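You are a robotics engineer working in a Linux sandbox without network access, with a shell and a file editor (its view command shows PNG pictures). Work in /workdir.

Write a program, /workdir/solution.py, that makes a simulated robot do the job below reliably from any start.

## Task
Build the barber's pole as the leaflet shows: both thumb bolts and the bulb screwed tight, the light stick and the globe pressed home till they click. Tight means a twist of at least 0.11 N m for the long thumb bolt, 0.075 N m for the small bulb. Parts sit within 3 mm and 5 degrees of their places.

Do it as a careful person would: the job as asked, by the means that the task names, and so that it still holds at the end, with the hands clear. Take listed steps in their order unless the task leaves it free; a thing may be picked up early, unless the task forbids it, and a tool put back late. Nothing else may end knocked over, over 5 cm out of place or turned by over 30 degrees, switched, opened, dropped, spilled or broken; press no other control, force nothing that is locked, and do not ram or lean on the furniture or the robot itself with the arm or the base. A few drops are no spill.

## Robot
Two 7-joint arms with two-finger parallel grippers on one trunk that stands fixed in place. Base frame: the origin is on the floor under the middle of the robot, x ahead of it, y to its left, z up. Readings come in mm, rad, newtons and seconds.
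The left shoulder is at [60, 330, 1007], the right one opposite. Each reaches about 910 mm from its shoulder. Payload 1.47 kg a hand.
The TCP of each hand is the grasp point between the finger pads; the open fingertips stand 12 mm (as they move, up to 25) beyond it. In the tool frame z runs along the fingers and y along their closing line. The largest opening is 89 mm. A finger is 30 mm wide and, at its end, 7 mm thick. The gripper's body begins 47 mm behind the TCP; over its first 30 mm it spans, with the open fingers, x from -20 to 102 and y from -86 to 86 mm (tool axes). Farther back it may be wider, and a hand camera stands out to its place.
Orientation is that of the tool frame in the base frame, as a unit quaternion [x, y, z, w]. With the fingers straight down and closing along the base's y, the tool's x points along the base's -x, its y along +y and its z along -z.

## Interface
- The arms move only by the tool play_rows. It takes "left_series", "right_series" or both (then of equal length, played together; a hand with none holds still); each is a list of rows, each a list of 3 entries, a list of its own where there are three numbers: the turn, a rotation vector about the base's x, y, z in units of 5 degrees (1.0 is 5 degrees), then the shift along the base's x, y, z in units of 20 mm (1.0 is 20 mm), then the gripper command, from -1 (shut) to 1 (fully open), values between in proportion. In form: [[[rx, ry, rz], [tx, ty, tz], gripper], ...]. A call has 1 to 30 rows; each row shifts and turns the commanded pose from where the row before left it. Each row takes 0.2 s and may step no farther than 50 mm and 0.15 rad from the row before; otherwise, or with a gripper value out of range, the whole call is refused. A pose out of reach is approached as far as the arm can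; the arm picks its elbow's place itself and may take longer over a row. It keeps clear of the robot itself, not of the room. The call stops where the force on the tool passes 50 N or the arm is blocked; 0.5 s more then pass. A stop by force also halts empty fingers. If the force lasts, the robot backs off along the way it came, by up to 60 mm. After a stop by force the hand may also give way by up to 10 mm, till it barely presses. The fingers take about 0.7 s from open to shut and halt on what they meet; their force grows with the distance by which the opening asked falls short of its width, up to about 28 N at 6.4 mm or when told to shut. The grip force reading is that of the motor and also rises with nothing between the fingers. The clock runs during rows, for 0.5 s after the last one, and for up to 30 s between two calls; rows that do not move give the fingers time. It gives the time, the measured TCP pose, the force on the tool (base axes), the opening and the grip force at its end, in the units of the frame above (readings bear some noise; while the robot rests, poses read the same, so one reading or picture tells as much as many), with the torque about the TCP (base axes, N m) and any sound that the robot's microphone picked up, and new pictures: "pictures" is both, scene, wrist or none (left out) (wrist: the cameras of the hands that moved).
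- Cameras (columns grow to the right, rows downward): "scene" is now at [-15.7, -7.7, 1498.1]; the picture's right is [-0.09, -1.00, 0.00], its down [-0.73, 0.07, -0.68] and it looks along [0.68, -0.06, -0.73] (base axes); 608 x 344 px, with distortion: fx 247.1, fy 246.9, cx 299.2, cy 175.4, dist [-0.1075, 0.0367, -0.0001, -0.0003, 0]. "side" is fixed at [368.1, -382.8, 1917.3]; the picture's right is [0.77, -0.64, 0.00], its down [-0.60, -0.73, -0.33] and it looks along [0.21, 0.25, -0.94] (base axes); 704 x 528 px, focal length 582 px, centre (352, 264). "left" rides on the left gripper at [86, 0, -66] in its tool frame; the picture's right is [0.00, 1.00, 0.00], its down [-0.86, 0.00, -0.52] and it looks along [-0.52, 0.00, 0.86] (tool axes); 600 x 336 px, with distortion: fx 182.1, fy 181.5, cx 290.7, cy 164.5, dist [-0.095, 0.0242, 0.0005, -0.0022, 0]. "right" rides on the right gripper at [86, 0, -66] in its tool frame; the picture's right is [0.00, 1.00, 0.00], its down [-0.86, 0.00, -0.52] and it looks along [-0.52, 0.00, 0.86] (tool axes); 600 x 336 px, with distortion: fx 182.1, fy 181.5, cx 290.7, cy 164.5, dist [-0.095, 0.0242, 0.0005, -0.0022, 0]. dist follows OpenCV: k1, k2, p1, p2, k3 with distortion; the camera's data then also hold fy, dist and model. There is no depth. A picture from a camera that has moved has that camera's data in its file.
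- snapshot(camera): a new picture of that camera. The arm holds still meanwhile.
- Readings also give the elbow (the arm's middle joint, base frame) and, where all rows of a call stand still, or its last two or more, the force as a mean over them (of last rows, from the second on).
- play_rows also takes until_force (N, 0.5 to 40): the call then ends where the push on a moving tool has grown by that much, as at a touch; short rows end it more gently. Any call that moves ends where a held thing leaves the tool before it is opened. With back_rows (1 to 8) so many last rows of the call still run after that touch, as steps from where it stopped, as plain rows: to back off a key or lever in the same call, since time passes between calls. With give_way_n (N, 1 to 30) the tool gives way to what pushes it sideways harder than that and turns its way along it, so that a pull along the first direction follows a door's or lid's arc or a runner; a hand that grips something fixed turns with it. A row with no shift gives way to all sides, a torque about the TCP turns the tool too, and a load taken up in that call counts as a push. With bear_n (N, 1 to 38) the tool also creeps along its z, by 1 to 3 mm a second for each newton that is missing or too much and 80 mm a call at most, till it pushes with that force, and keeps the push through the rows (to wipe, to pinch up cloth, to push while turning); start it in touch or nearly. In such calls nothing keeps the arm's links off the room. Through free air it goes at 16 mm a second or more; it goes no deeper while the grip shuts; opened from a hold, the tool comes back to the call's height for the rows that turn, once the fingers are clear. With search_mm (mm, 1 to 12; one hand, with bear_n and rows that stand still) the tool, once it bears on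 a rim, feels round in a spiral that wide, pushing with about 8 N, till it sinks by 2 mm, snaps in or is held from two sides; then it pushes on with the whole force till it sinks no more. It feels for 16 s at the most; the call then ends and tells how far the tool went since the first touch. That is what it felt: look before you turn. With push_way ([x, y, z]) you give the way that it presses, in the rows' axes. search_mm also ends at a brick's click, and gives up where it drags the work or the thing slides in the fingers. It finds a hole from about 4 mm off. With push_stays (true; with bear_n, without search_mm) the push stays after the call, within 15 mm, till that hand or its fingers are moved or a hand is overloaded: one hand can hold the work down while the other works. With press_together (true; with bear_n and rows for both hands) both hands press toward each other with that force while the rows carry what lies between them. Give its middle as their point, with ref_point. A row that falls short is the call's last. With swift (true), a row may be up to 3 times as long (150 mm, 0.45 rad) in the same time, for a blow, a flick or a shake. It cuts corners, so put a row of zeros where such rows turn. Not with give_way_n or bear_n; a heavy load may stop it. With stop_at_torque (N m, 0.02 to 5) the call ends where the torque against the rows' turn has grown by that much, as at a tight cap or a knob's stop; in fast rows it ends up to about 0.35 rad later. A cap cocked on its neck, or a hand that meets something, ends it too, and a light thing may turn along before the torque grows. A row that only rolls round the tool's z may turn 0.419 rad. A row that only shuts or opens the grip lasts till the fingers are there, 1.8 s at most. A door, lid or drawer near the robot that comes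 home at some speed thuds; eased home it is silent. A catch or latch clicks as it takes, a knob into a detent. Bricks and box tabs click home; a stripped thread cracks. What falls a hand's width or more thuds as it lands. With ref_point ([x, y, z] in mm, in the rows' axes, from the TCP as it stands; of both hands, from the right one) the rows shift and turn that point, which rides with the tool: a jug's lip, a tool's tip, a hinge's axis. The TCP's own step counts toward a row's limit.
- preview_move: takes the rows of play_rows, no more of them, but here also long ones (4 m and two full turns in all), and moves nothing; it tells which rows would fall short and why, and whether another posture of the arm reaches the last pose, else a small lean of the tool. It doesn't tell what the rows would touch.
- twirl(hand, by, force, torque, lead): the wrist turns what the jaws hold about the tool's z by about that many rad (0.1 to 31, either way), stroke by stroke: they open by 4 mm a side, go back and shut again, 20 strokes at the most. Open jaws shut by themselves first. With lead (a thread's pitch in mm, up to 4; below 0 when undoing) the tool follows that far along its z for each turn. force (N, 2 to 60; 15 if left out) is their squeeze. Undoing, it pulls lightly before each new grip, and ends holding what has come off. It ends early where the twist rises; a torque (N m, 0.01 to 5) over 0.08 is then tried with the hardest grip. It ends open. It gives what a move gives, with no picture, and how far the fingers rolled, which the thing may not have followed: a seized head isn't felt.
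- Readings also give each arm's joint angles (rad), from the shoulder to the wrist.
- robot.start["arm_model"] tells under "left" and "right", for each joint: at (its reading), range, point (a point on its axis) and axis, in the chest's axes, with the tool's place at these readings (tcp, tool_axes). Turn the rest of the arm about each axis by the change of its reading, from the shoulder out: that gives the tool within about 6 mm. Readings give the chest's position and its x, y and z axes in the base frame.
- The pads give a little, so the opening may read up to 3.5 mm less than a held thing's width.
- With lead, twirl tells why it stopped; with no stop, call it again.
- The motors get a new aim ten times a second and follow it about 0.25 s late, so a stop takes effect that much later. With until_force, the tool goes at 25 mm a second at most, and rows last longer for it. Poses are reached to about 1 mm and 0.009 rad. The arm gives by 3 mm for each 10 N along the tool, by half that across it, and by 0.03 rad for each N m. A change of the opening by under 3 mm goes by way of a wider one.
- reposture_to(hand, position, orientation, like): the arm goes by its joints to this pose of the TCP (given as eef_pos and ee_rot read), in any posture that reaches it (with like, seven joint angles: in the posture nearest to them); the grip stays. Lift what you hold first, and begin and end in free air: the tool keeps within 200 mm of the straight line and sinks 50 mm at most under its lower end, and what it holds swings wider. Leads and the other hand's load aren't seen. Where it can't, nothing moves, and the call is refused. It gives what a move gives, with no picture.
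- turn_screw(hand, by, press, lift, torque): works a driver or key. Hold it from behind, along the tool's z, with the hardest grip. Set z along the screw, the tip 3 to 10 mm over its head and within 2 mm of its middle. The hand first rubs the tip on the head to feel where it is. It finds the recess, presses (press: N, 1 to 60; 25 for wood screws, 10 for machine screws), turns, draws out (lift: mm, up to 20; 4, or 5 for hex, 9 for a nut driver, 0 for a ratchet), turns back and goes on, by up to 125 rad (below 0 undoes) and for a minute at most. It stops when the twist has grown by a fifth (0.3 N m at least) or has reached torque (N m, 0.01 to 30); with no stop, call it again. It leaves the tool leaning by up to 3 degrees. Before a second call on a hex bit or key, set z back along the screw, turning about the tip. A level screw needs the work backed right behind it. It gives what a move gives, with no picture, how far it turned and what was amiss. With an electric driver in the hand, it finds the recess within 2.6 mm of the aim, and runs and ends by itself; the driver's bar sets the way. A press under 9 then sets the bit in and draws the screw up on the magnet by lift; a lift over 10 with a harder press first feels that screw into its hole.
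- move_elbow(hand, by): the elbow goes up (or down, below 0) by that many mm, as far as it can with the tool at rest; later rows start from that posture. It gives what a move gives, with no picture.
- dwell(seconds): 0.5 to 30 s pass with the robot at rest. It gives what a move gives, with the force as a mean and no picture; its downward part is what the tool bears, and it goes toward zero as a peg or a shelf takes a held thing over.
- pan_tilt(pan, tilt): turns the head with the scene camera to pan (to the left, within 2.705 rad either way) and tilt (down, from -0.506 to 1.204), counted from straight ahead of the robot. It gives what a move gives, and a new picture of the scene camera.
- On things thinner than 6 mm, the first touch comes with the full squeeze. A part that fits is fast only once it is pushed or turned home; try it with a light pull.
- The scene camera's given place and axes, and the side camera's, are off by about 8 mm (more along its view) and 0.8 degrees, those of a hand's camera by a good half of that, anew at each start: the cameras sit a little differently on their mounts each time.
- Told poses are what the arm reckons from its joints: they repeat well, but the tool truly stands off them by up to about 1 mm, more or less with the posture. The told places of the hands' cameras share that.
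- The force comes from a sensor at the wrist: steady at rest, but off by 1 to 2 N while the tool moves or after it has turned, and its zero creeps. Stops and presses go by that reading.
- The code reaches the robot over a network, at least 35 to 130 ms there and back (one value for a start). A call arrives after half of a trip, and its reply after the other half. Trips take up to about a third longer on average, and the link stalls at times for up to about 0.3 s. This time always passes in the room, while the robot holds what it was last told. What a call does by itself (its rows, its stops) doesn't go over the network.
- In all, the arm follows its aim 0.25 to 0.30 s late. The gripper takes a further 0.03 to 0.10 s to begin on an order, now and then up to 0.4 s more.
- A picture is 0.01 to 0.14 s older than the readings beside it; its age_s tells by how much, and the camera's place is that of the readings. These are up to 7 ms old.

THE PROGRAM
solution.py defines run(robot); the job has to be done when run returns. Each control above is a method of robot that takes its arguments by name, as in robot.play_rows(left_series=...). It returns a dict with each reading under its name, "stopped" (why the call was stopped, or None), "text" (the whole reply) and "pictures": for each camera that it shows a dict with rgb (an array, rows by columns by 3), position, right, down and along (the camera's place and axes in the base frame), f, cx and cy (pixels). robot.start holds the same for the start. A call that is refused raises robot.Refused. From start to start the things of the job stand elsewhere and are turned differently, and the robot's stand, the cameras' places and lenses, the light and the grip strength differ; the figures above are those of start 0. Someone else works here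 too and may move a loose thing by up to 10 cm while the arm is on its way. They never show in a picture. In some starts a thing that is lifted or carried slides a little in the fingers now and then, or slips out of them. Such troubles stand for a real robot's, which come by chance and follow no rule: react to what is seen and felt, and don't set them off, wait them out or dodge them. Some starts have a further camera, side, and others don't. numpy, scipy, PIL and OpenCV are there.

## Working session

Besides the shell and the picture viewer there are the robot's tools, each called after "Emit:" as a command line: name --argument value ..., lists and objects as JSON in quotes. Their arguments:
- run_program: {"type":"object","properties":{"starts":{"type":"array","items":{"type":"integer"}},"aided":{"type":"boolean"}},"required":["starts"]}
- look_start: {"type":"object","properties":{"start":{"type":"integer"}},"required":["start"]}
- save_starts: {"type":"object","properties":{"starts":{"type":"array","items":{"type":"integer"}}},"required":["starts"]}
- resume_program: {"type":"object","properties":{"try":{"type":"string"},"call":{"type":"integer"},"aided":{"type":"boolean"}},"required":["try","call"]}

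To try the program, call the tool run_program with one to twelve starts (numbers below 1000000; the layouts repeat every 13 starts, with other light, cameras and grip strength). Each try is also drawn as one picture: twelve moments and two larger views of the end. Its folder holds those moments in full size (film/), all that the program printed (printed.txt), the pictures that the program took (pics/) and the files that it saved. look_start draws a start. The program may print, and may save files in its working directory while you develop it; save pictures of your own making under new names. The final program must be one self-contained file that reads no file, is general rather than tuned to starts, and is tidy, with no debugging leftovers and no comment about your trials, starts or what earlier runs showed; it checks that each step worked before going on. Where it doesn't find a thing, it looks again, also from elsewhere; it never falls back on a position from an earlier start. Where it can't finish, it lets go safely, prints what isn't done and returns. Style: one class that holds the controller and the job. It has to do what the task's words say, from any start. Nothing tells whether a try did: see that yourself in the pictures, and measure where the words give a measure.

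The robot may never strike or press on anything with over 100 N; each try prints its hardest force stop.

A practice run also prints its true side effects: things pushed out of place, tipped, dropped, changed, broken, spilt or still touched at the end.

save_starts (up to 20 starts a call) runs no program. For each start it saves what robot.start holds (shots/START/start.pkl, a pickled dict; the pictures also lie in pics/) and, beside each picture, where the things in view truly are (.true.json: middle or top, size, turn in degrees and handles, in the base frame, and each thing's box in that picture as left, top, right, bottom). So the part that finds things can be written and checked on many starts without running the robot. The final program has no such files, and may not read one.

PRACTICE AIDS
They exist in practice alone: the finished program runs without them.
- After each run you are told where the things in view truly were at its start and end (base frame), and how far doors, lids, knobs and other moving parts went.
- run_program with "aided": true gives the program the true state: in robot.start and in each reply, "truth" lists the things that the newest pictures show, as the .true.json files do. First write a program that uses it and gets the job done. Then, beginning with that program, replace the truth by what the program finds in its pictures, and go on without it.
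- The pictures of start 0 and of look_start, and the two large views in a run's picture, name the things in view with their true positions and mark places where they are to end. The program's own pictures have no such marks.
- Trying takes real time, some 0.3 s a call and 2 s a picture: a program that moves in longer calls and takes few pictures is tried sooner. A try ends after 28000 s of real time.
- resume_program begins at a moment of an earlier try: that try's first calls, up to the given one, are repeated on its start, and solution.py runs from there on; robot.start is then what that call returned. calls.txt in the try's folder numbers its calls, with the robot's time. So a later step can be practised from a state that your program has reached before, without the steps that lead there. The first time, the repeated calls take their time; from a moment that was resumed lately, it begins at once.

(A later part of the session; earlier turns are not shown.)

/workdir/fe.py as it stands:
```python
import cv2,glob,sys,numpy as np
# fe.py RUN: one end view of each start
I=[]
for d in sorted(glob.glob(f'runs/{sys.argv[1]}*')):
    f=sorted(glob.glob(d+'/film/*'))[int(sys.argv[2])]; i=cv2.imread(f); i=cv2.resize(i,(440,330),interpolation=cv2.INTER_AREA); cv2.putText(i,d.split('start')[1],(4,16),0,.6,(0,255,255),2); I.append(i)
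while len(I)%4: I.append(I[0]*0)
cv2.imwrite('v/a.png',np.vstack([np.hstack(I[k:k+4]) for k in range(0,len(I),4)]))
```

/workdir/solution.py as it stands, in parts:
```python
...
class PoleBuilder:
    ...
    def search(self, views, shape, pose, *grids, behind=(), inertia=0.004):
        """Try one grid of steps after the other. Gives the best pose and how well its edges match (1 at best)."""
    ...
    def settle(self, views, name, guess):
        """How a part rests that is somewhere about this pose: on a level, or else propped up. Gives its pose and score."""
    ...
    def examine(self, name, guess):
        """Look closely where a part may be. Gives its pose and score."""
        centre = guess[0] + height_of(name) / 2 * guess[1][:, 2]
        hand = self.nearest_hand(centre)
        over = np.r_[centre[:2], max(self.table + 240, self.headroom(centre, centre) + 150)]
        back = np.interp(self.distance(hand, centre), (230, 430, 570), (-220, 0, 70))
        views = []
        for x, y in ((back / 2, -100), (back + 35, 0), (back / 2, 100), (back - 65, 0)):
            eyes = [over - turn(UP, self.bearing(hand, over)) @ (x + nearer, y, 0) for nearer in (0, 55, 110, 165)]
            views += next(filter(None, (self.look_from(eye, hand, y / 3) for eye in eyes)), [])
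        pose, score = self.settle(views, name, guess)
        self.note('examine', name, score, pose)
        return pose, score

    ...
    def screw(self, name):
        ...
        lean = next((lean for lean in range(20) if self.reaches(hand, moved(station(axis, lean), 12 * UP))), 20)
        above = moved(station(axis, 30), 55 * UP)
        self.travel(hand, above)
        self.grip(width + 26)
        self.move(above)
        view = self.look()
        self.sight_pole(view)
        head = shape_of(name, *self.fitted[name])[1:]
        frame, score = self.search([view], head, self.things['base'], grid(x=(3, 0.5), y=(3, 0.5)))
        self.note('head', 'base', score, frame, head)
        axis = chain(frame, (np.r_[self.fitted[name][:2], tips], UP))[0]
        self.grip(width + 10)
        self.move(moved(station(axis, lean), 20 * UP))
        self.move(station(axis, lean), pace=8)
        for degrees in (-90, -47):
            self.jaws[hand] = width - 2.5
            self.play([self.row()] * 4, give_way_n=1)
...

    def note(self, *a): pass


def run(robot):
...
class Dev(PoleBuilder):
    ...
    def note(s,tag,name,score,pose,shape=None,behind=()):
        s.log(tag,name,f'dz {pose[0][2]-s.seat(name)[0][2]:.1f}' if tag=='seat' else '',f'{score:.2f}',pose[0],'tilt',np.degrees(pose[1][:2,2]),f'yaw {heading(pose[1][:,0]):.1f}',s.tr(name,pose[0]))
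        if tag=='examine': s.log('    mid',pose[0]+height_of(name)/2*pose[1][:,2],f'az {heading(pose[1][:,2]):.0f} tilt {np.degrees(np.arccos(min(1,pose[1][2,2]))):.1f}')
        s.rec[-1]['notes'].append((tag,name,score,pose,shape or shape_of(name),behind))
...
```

View /workdir/v/a.png

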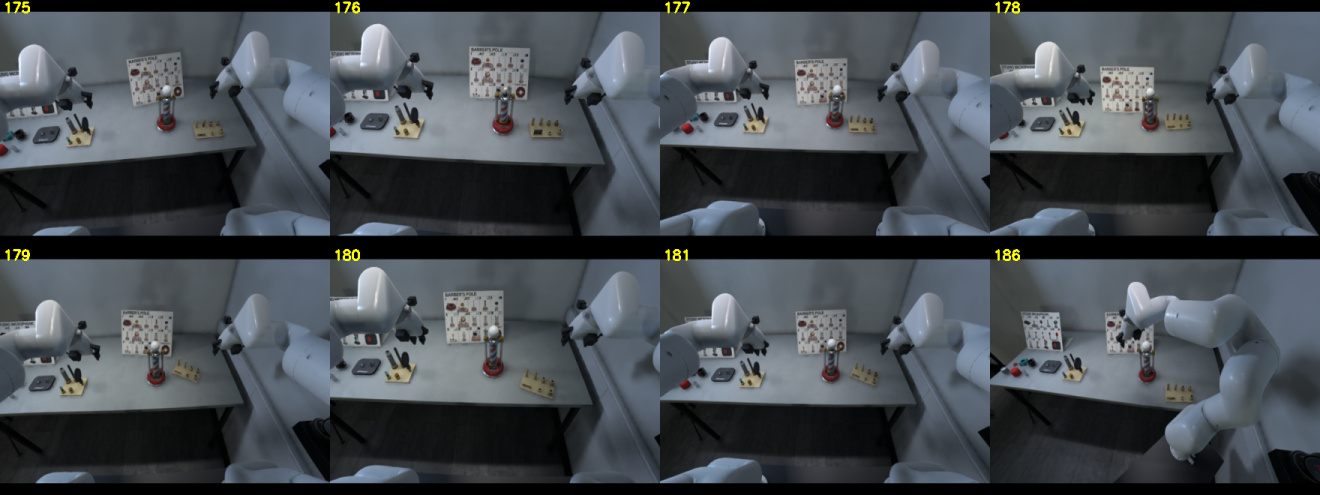

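```bash
cd /workdir && cat > final.py <<'E'
import glob,re
s=''.join(open(f).read() for f in sorted(glob.glob('m/*.py')))
s=re.sub(r'(?m)^ *self\.note\(.*\n','',s).replace('\n    def note(self, *a): pass\n','')
for a,b in (("frame, score = self.search([view], head","frame, _ = self.search([view], head"),
  ("        pose, score = self.settle(views, name, guess)\n        return pose, score\n","        return self.settle(views, name, guess)\n")):
    assert a in s,a; s=s.replace(a,b)
open('solution.py','w').write(s)
E
python final.py && python -c "import solution" && wc -l solution.py && grep -nE 'open\(|pickle|note\(|truth|print\(|time\.|import |#' solution.py | cut -c1-150; python -m pyflakes solution.py 2>&1 | head; awk 'length>130' solution.py | wc -l; python - <<'E'
import ast,re
s=open('/workdir/solution.py').read(); t=ast.parse(s)
names=[n.name for n in ast.walk(t) if isinstance(n,ast.FunctionDef)]+[x.id for n in t.body if isinstance(n,ast.Assign) for x in ast.walk(n.targets[0]) if isinstance(x,ast.Name)]
print('unused',[n for n in names if len(re.findall(r'\b'+n+r'\b',s))<2])
E
```

```text
1575 solution.py
5:from collections import namedtuple
6:from contextlib import suppress
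7:from functools import cache, partial
8:from itertools import islice, product
9:from types import SimpleNamespace
11:import cv2
12:import numpy as np
13:from scipy.optimize import least_squares
14:from scipy.spatial.distance import cdist
15:from scipy.spatial.transform import Rotation
28:# Least and greatest joint angles: the elbow stays up, clear of the furniture, and the wrist doesn't flip.
31:# Shapes are lists of solids (kind, x, y, bottom, top, a, b), in mm from the middle of a thing's foot,
32:# with x toward its back. A box has half sides a and b; the others are round, with radius a and bore b.
56:# Where the rack keeps its parts.
60:# The tilts at which a fallen part may lie, where that is not only on its side.
64:# A circle (radius, height) on each loose thing, and its colour against the table: log red, blue and brightness.
72:# The leaflet's steps in their order.
73:# width, opening: of the fingers on the part and around it; hold: where they take it, above its foot;
74:# low: the lowest that they may come on it; lean: of the tool, if there is a choice;
75:# seat: where the part's foot comes to rest, in the base's axes; mouth: the height at which it first meets the pole;
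76:# slack: within this of its seat nothing can catch it; fall: how far it slides by itself, where fingers can't follow.
99:# How well the edges of a lost or a seated part must match, where they are fainter or more easily mistaken than most.
103:# turns, sink: from resting to tight; tips: the fingertips' height on the part; tight: N m.
346:    # ---------------------------------------------------------------- reach and room
458:    # ---------------------------------------------------------------- moving
588:    # ---------------------------------------------------------------- measuring in a picture
721:    # ---------------------------------------------------------------- finding things on the table
943:            # A lying bulb matches the plain outline of a standing one nearly as well as its own.
1001:    # ---------------------------------------------------------------- choosing a grasp
1145:    # ---------------------------------------------------------------- taking a part
1165:            # Edge on, the plate is a few of many like lines; the rack tells which.
1272:    # ---------------------------------------------------------------- fitting a part
1460:                # Held from the side, the part may hide the pole later.
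1469:                print(trouble)
1483:    # ---------------------------------------------------------------- screwing
1548:    # ---------------------------------------------------------------- the job
1565:            print(f'Stopped: {trouble}. Not done:', ', '.join(steps))
python3.13: No module named pyflakes
1
unused ['__init__']
```

Emit:
run_program --starts '[182,183,184,185,187,188,189,199]'

```text
start 182: the program ran to its end; ended at 1147 s after 637 calls; force stops 0; side effects: none; picture: runs/039_start182/film.png
truly, at the start (base frame, mm): drive ring middle [808.0, 62.0, 750.0], turned -63.0 degrees; striped drum middle [782.0, 294.0, 799.0], turned 36.0 degrees; top bush middle [585.0, 224.0, 748.0], turned 89.0 degrees; clear tube middle [571.0, 105.0, 815.0], turned 90.0 degrees; brass collar middle [579.0, 309.0, 749.0], turned 114.0 degrees; hollow pillar middle [715.0, -344.0, 820.0], turned -77.0 degrees; hollow pillar middle [727.0, -395.0, 820.0], turned -77.0 degrees; pole crown middle [573.0, -36.0, 759.0], turned -82.0 degrees; name plate middle [631.0, -278.0, 766.0], turned -77.0 degrees; light stick middle [664.0, -410.0, 813.0], turned -77.0 degrees; long thumb bolt middle [691.0, -243.0, 835.0], turned -77.0 degrees; long thumb bolt middle [703.0, -294.0, 835.0], turned -77.0 degrees; small bulb middle [589.0, -164.0, 761.0], turned -116.0 degrees; white globe middle [743.0, -527.0, 772.0], turned 67.0 degrees; pole base middle [700.0, -90.0, 769.0], turned -90.0 degrees; pole parts stand middle [677.0, -327.0, 774.0], turned -77.0 degrees
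truly, at the end (base frame, mm): drive ring middle [700.0, -89.0, 793.0], turned -66.0 degrees; striped drum middle [700.0, -89.0, 847.0], turned 5.0 degrees; top bush middle [700.0, -89.0, 908.0], turned 69.0 degrees; clear tube middle [700.0, -89.0, 851.0], turned 79.0 degrees; brass collar middle [700.0, -89.0, 785.0], turned 84.0 degrees; hollow pillar middle [699.0, -135.0, 855.0], turned 70.0 degrees; hollow pillar middle [700.0, -44.0, 855.0], turned -80.0 degrees; pole crown middle [700.0, -89.0, 939.0], turned -91.0 degrees; name plate middle [655.0, -90.0, 793.0], turned -91.0 degrees; light stick middle [700.0, -90.0, 847.0], turned -51.0 degrees; long thumb bolt middle [699.0, -135.0, 865.0], turned -83.0 degrees; long thumb bolt middle [700.0, -45.0, 865.0], turned -102.0 degrees; small bulb middle [700.0, -89.0, 966.0], turned -116.0 degrees; white globe middle [700.0, -89.0, 976.0], turned 126.0 degrees; pop screen middle [660.0, 446.0, 824.0], turned -90.0 degrees; square post middle [690.0, 504.0, 819.0], turned -90.0 degrees
the ring is not where it was

start 183: the program ran to its end; ended at 1103 s after 578 calls; force stops 0; side effects: none; picture: runs/039_start183/film.png
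truly, at the start (base frame, mm): drive ring middle [660.0, 352.0, 750.0], turned 75.0 degrees; striped drum middle [915.0, 311.0, 799.0], turned -173.0 degrees; top bush middle [579.0, 66.0, 748.0], turned 120.0 degrees; clear tube middle [740.0, 280.0, 815.0], turned 66.0 degrees; brass collar middle [557.0, 202.0, 749.0], turned 122.0 degrees; hollow pillar middle [721.0, -392.0, 820.0], turned -106.0 degrees; hollow pillar middle [706.0, -442.0, 820.0], turned -106.0 degrees; pole crown middle [693.0, 168.0, 759.0], turned 161.0 degrees; name plate middle [681.0, -293.0, 766.0], turned -106.0 degrees; light stick middle [645.0, -424.0, 813.0], turned -106.0 degrees; long thumb bolt middle [750.0, -293.0, 835.0], turned -106.0 degrees; long thumb bolt middle [735.0, -342.0, 835.0], turned -106.0 degrees; small bulb middle [620.0, -183.0, 761.0], turned -99.0 degrees; white globe middle [750.0, -179.0, 772.0], turned -9.0 degrees; pomade tin lid middle [132.0, -550.0, 1127.0], turned 180.0 degrees; pomade tin middle [132.0, -550.0, 1119.0], turned 180.0 degrees
truly, at the end (base frame, mm): drive ring middle [700.0, -40.0, 793.0], turned 54.0 degrees; striped drum middle [700.0, -40.0, 847.0], turned 176.0 degrees; top bush middle [700.0, -40.0, 908.0], turned 120.0 degrees; clear tube middle [700.0, -40.0, 851.0], turned 33.0 degrees; brass collar middle [700.0, -40.0, 785.0], turned 100.0 degrees; hollow pillar middle [699.0, -85.0, 855.0], turned -52.0 degrees; hollow pillar middle [701.0, 5.0, 855.0], turned -102.0 degrees; pole crown middle [700.0, -40.0, 939.0], turned 89.0 degrees; name plate middle [656.0, -39.0, 793.0], turned -91.0 degrees; light stick middle [700.0, -40.0, 847.0], turned -80.0 degrees; long thumb bolt middle [699.0, -85.0, 865.0],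 turned -99.0 degrees; long thumb bolt middle [701.0, 5.0, 865.0], turned -74.0 degrees; small bulb middle [700.0, -40.0, 966.0], turned -89.0 degrees; white globe middle [700.0, -40.0, 976.0], turned 10.0 degrees; pop screen middle [660.0, 496.0, 824.0], turned -90.0 degrees; pole parts stand middle [696.0, -358.0, 774.0], turned -106.0 degrees

start 184: the program ran to its end; ended at 1088 s after 597 calls; force stops 0; side effects: none; picture: runs/039_start184/film.png
truly, at the start (base frame, mm): drive ring middle [608.0, 335.0, 750.0], turned 22.0 degrees; striped drum middle [700.0, 300.0, 799.0], turned -157.0 degrees; top bush middle [547.0, 141.0, 748.0], turned 40.0 degrees; clear tube middle [698.0, 407.0, 815.0], turned 150.0 degrees; brass collar middle [542.0, 233.0, 749.0], turned -74.0 degrees; hollow pillar middle [714.0, -310.0, 820.0], turned -96.0 degrees; hollow pillar middle [709.0, -362.0, 820.0], turned -96.0 degrees; pole crown middle [706.0, 158.0, 759.0], turned -157.0 degrees; name plate middle [657.0, -220.0, 766.0], turned -96.0 degrees; light stick middle [646.0, -356.0, 813.0], turned -96.0 degrees; long thumb bolt middle [724.0, -207.0, 835.0], turned -96.0 degrees; long thumb bolt middle [719.0, -259.0, 835.0], turned -96.0 degrees; small bulb middle [847.0, -191.0, 761.0], turned -31.0 degrees; white globe middle [561.0, -149.0, 772.0], turned 134.0 degrees; pomade tin lid middle [132.0, -500.0, 1127.0], turned 180.0 degrees; pomade tin middle [132.0, -500.0, 1119.0], turned 180.0 degrees
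truly, at the end (base frame, mm): drive ring middle [700.0, 9.0, 793.0], turned 1.0 degrees; striped drum middle [699.0, 10.0, 847.0], turned 172.0 degrees; top bush middle [700.0, 9.0, 908.0], turned 29.0 degrees; clear tube middle [700.0, 9.0, 851.0], turned 105.0 degrees; brass collar middle [699.0, 9.0, 785.0], turned -75.0 degrees; hollow pillar middle [699.0, -36.0, 855.0], turned -41.0 degrees; hollow pillar middle [701.0, 55.0, 855.0], turned -90.0 degrees; pole crown middle [700.0, 9.0, 939.0], turned -91.0 degrees; name plate middle [655.0, 10.0, 793.0], turned -91.0 degrees; light stick middle [700.0, 9.0, 847.0], turned -60.0 degrees; long thumb bolt middle [699.0, -36.0, 865.0], turned -98.0 degrees; long thumb bolt middle [701.0, 54.0, 865.0], turned -90.0 degrees; small bulb middle [700.0, 9.0, 966.0], turned -11.0 degrees; white globe middle [700.0, 9.0, 976.0], turned 153.0 degrees; pop screen middle [660.0, 546.0, 824.0], turned -90.0 degrees; pole parts stand middle [684.0, -281.0, 774.0], turned -96.0 degrees

start 185: the program ran to its end; ended at 1107 s after 593 calls; force stops 0; side effects: none; picture: runs/039_start185/film.png
truly, at the start (base frame, mm): drive ring middle [573.0, 279.0, 750.0], turned -13.0 degrees; striped drum middle [569.0, -5.0, 799.0], turned 164.0 degrees; top bush middle [749.0, 462.0, 748.0], turned -93.0 degrees; clear tube middle [592.0, 167.0, 815.0], turned 81.0 degrees; brass collar middle [675.0, 323.0, 749.0], turned -176.0 degrees; hollow pillar middle [734.0, -291.0, 820.0], turned -90.0 degrees; hollow pillar middle [734.0, -343.0, 820.0], turned -90.0 degrees; pole crown middle [712.0, 172.0, 759.0], turned -25.0 degrees; name plate middle [668.0, -207.0, 766.0], turned -90.0 degrees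; light stick middle [670.0, -343.0, 813.0], turned -90.0 degrees; long thumb bolt middle [734.0, -187.0, 835.0], turned -90.0 degrees; long thumb bolt middle [734.0, -239.0, 835.0], turned -90.0 degrees; small bulb middle [867.0, -238.0, 761.0], turned -153.0 degrees; white globe middle [567.0, -163.0, 772.0], turned 97.0 degrees; pomade tin middle [132.0, -500.0, 1119.0], turned 180.0 degrees; pomade tin lid middle [132.0, -500.0, 1127.0], turned 180.0 degrees
truly, at the end (base frame, mm): drive ring middle [699.0, 10.0, 793.0], turned -24.0 degrees; striped drum middle [699.0, 10.0, 847.0], turned 163.0 degrees; top bush middle [700.0, 10.0, 908.0], turned -164.0 degrees; clear tube middle [700.0, 10.0, 851.0], turned 70.0 degrees; brass collar middle [700.0, 10.0, 785.0], turned 155.0 degrees; hollow pillar middle [699.0, -36.0, 855.0], turned -41.0 degrees; hollow pillar middle [701.0, 54.0, 855.0], turned -90.0 degrees; pole crown middle [700.0, 9.0, 939.0], turned -91.0 degrees; name plate middle [655.0, 10.0, 793.0], turned -91.0 degrees; light stick middle [700.0, 10.0, 847.0], turned -60.0 degrees; long thumb bolt middle [699.0, -35.0, 865.0], turned -114.0 degrees; long thumb bolt middle [700.0, 55.0, 865.0], turned -90.0 degrees; small bulb middle [700.0, 9.0, 966.0], turned -133.0 degrees; white globe middle [700.0, 9.0, 976.0], turned 115.0 degrees; pop screen middle [660.0, 546.0, 824.0], turned -90.0 degrees; pole parts stand middle [701.0, -266.0, 774.0], turned -90.0 degrees

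start 187: the program ran to its end; ended at 1075 s after 582 calls; force stops 0; side effects: none; picture: runs/039_start187/film.png
truly, at the start (base frame, mm): drive ring middle [649.0, -129.0, 750.0], turned -35.0 degrees; striped drum middle [538.0, 166.0, 799.0], turned -66.0 degrees; top bush middle [554.0, 321.0, 748.0], turned -30.0 degrees; clear tube middle [807.0, 436.0, 815.0], turned 110.0 degrees; brass collar middle [632.0, 332.0, 749.0], turned 94.0 degrees; hollow pillar middle [739.0, -300.0, 820.0], turned -80.0 degrees; hollow pillar middle [749.0, -351.0, 820.0], turned -80.0 degrees; pole crown middle [670.0, 188.0, 759.0], turned 147.0 degrees; name plate middle [660.0, -229.0, 766.0], turned -80.0 degrees; light stick middle [686.0, -363.0, 813.0], turned -80.0 degrees; long thumb bolt middle [721.0, -198.0, 835.0], turned -80.0 degrees; long thumb bolt middle [730.0, -249.0, 835.0], turned -80.0 degrees; small bulb middle [559.0, -34.0, 761.0], turned -8.0 degrees; white globe middle [862.0, -90.0, 772.0], turned 129.0 degrees; pomade tin lid middle [132.0, -500.0, 1127.0], turned 180.0 degrees; pomade tin middle [132.0, -500.0, 1119.0], turned 180.0 degrees
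truly, at the end (base frame, mm): drive ring middle [699.0, 10.0, 793.0], turned -36.0 degrees; striped drum middle [699.0, 10.0, 847.0], turned -76.0 degrees; top bush middle [699.0, 10.0, 908.0], turned -59.0 degrees; clear tube middle [699.0, 9.0, 851.0], turned 72.0 degrees; brass collar middle [699.0, 9.0, 785.0], turned 65.0 degrees; hollow pillar middle [699.0, -35.0, 855.0], turned -41.0 degrees; hollow pillar middle [700.0, 55.0, 855.0], turned -80.0 degrees; pole crown middle [699.0, 10.0, 939.0], turned 89.0 degrees; name plate middle [655.0, 11.0, 793.0], turned -90.0 degrees; light stick middle [700.0, 10.0, 847.0], turned -51.0 degrees; long thumb bolt middle [700.0, -35.0, 865.0], turned -73.0 degrees; long thumb bolt middle [700.0, 55.0, 865.0], turned -86.0 degrees; small bulb middle [699.0, 10.0, 966.0], turned -9.0 degrees; white globe middle [699.0, 10.0, 976.0], turned 139.0 degrees; pop screen middle [660.0, 546.0, 824.0], turned -90.0 degrees; pole parts stand middle [702.0, -280.0, 774.0], turned -80.0 degrees

start 188: the program ran to its end; ended at 1218 s after 653 calls; force stops 0; side effects: none; picture: runs/039_start188/film.png
truly, at the start (base frame, mm): drive ring middle [774.0, 307.0, 750.0], turned 105.0 degrees; striped drum middle [701.0, 81.0, 799.0], turned 168.0 degrees; top bush middle [575.0, 63.0, 748.0], turned 32.0 degrees; clear tube middle [561.0, 271.0, 815.0], turned 28.0 degrees; brass collar middle [700.0, 178.0, 749.0], turned 108.0 degrees; hollow pillar middle [648.0, -397.0, 820.0], turned -90.0 degrees; hollow pillar middle [647.0, -449.0, 820.0], turned -90.0 degrees; pole crown middle [548.0, -129.0, 759.0], turned 169.0 degrees; name plate middle [582.0, -313.0, 766.0], turned -90.0 degrees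; light stick middle [583.0, -449.0, 813.0], turned -90.0 degrees; long thumb bolt middle [648.0, -293.0, 835.0], turned -90.0 degrees; long thumb bolt middle [648.0, -345.0, 835.0], turned -90.0 degrees; small bulb middle [843.0, -141.0, 761.0], turned 27.0 degrees; white globe middle [791.0, -342.0, 772.0], turned 35.0 degrees; pop screen middle [660.0, 446.0, 824.0], turned -90.0 degrees; pole base middle [700.0, -90.0, 769.0], turned -90.0 degrees
truly, at the end (base frame, mm): drive ring middle [700.0, -91.0, 793.0], turned 56.0 degrees; striped drum middle [699.0, -91.0, 847.0], turned 158.0 degrees; top bush middle [700.0, -91.0, 908.0], turned 12.0 degrees; clear tube middle [699.0, -90.0, 851.0], turned 8.0 degrees; brass collar middle [700.0, -90.0, 785.0], turned 94.0 degrees; hollow pillar middle [738.0, -462.0, 747.0], turned -99.0 degrees; hollow pillar middle [700.0, -46.0, 855.0], turned -78.0 degrees; pole crown middle [548.0, -129.0, 759.0], turned 169.0 degrees; name plate middle [582.0, -313.0, 766.0], turned -90.0 degrees; light stick middle [700.0, -90.0, 847.0], turned -60.0 degrees; long thumb bolt middle [648.0, -293.0, 835.0], turned -90.0 degrees; long thumb bolt middle [648.0, -345.0, 835.0], turned -90.0 degrees; small bulb middle [843.0, -141.0, 761.0], turned 27.0 degrees; white globe middle [794.0, -339.0, 772.0], turned 39.0 degrees; pop screen middle [660.0, 446.0, 824.0], turned -90.0 degrees; pole parts stand middle [614.0, -371.0, 774.0], turned -90.0 degrees
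the pillar 2 slipped from the fingers
the pillar 2 is not between the fingers
the pillar 2 is not between the fingers
the pillar 2 is not between the fingers
the pillar 2 is not between the fingers
the pillar 2 is not between the fingers
the pillar 2 is not where it was
the pillar 2 is not between the fingers
the pillar 2 is not where it was
the pillar 2 is not between the fingers
Stopped: the pillar 2 could not be fitted. Not done: fit the pillar 2, fit the crown, fit the bolt 1, fit the bolt 2, fit the bulb, fit the globe, fit the plate, tighten the bolt 1, tighten the bolt 2, tighten the bulb

start 189: the program ran to its end; ended at 1102 s after 582 calls; force stops 0; side effects: none; picture: runs/039_start189/film.png
truly, at the start (base frame, mm): drive ring middle [712.0, 343.0, 750.0], turned -139.0 degrees; striped drum middle [550.0, 287.0, 799.0], turned 178.0 degrees; top bush middle [850.0, 250.0, 748.0], turned 152.0 degrees; clear tube middle [590.0, 110.0, 815.0], turned 81.0 degrees; brass collar middle [643.0, 264.0, 749.0], turned 6.0 degrees; hollow pillar middle [713.0, -331.0, 820.0], turned -87.0 degrees; hollow pillar middle [716.0, -383.0, 820.0], turned -87.0 degrees; pole crown middle [750.0, 111.0, 759.0], turned 21.0 degrees; name plate middle [643.0, -250.0, 766.0], turned -87.0 degrees; light stick middle [652.0, -386.0, 813.0], turned -87.0 degrees; long thumb bolt middle [708.0, -227.0, 835.0], turned -87.0 degrees; long thumb bolt middle [710.0, -279.0, 835.0], turned -87.0 degrees; small bulb middle [556.0, -191.0, 761.0], turned 93.0 degrees; white globe middle [873.0, -316.0, 772.0], turned 46.0 degrees; pole parts stand middle [679.0, -306.0, 774.0], turned -87.0 degrees; pole base middle [700.0, -40.0, 769.0], turned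 -90.0 degrees
truly, at the end (base frame, mm): drive ring middle [700.0, -40.0, 793.0], turned -159.0 degrees; striped drum middle [700.0, -40.0, 847.0], turned 148.0 degrees; top bush middle [701.0, -40.0, 908.0], turned 133.0 degrees; clear tube middle [700.0, -40.0, 851.0], turned 71.0 degrees; brass collar middle [699.0, -41.0, 785.0], turned -17.0 degrees; hollow pillar middle [700.0, -85.0, 855.0], turned -41.0 degrees; hollow pillar middle [700.0, 5.0, 855.0], turned -81.0 degrees; pole crown middle [700.0, -40.0, 939.0], turned 90.0 degrees; name plate middle [655.0, -40.0, 793.0], turned -91.0 degrees; light stick middle [700.0, -40.0, 847.0], turned -60.0 degrees; long thumb bolt middle [700.0, -85.0, 865.0], turned -110.0 degrees; long thumb bolt middle [701.0, 5.0, 865.0], turned -89.0 degrees; small bulb middle [700.0, -40.0, 966.0], turned 94.0 degrees; white globe middle [700.0, -40.0, 976.0], turned 76.0 degrees; pop screen middle [660.0, 496.0, 824.0], turned -90.0 degrees; pole parts stand middle [679.0, -306.0, 774.0], turned -87.0 degrees

start 199: the program ran to its end; ended at 1250 s after 712 calls; force stops 0; side effects: none; picture: runs/039_start199/film.png
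truly, at the start (base frame, mm): drive ring middle [781.0, -158.0, 750.0], turned -112.0 degrees; striped drum middle [822.0, -266.0, 799.0], turned 97.0 degrees; top bush middle [732.0, -223.0, 748.0], turned 77.0 degrees; clear tube middle [636.0, -227.0, 815.0], turned -133.0 degrees; brass collar middle [728.0, -48.0, 749.0], turned -68.0 degrees; hollow pillar middle [285.0, -576.0, 820.0], turned -131.0 degrees; hollow pillar middle [251.0, -615.0, 820.0], turned -131.0 degrees; pole crown middle [727.0, -370.0, 759.0], turned -12.0 degrees; name plate middle [289.0, -469.0, 766.0], turned -131.0 degrees; light stick middle [202.0, -573.0, 813.0], turned -131.0 degrees; long thumb bolt middle [352.0, -497.0, 835.0], turned -131.0 degrees; long thumb bolt middle [318.0, -536.0, 835.0], turned -131.0 degrees; small bulb middle [402.0, -719.0, 761.0], turned -117.0 degrees; white globe middle [499.0, -309.0, 772.0], turned -90.0 degrees; pole parts stand middle [277.0, -534.0, 774.0], turned -131.0 degrees; pole base middle [537.0, -453.0, 769.0], turned -135.0 degrees
truly, at the end (base frame, mm): drive ring middle [538.0, -452.0, 793.0], turned -102.0 degrees; striped drum middle [538.0, -452.0, 847.0], turned 78.0 degrees; top bush middle [538.0, -452.0, 908.0], turned 118.0 degrees; clear tube middle [538.0, -452.0, 851.0], turned -162.0 degrees; brass collar middle [538.0, -452.0, 785.0], turned -129.0 degrees; hollow pillar middle [505.0, -485.0, 855.0], turned -95.0 degrees; hollow pillar middle [570.0, -421.0, 855.0], turned 116.0 degrees; pole crown middle [537.0, -452.0, 939.0], turned 45.0 degrees; name plate middle [505.0, -420.0, 793.0], turned 45.0 degrees; light stick middle [537.0, -453.0, 847.0], turned -164.0 degrees; long thumb bolt middle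 [506.0, -484.0, 865.0], turned -152.0 degrees; long thumb bolt middle [569.0, -421.0, 865.0], turned -115.0 degrees; small bulb middle [537.0, -453.0, 966.0], turned -86.0 degrees; white globe middle [537.0, -453.0, 976.0], turned -100.0 degrees; pole base middle [537.0, -453.0, 769.0], turned -135.0 degrees
```

```bash
cd /workdir && python fe.py 039 -1; cat runs/039_start188/printed.txt | tail -30; ls runs/039_start188; wc -l runs/039_start188/calls.txt
```

```text
the pillar 2 slipped from the fingers
the pillar 2 is not between the fingers
the pillar 2 is not between the fingers
the pillar 2 is not between the fingers
the pillar 2 is not between the fingers
the pillar 2 is not between the fingers
the pillar 2 is not where it was
the pillar 2 is not between the fingers
the pillar 2 is not where it was
the pillar 2 is not between the fingers
Stopped: the pillar 2 could not be fitted. Not done: fit the pillar 2, fit the crown, fit the bolt 1, fit the bolt 2, fit the bulb, fit the globe, fit the plate, tighten the bolt 1, tighten the bolt 2, tighten the bulb
calls.txt
film
film.png
pics
printed.txt
solution.py
653 runs/039_start188/calls.txt
```

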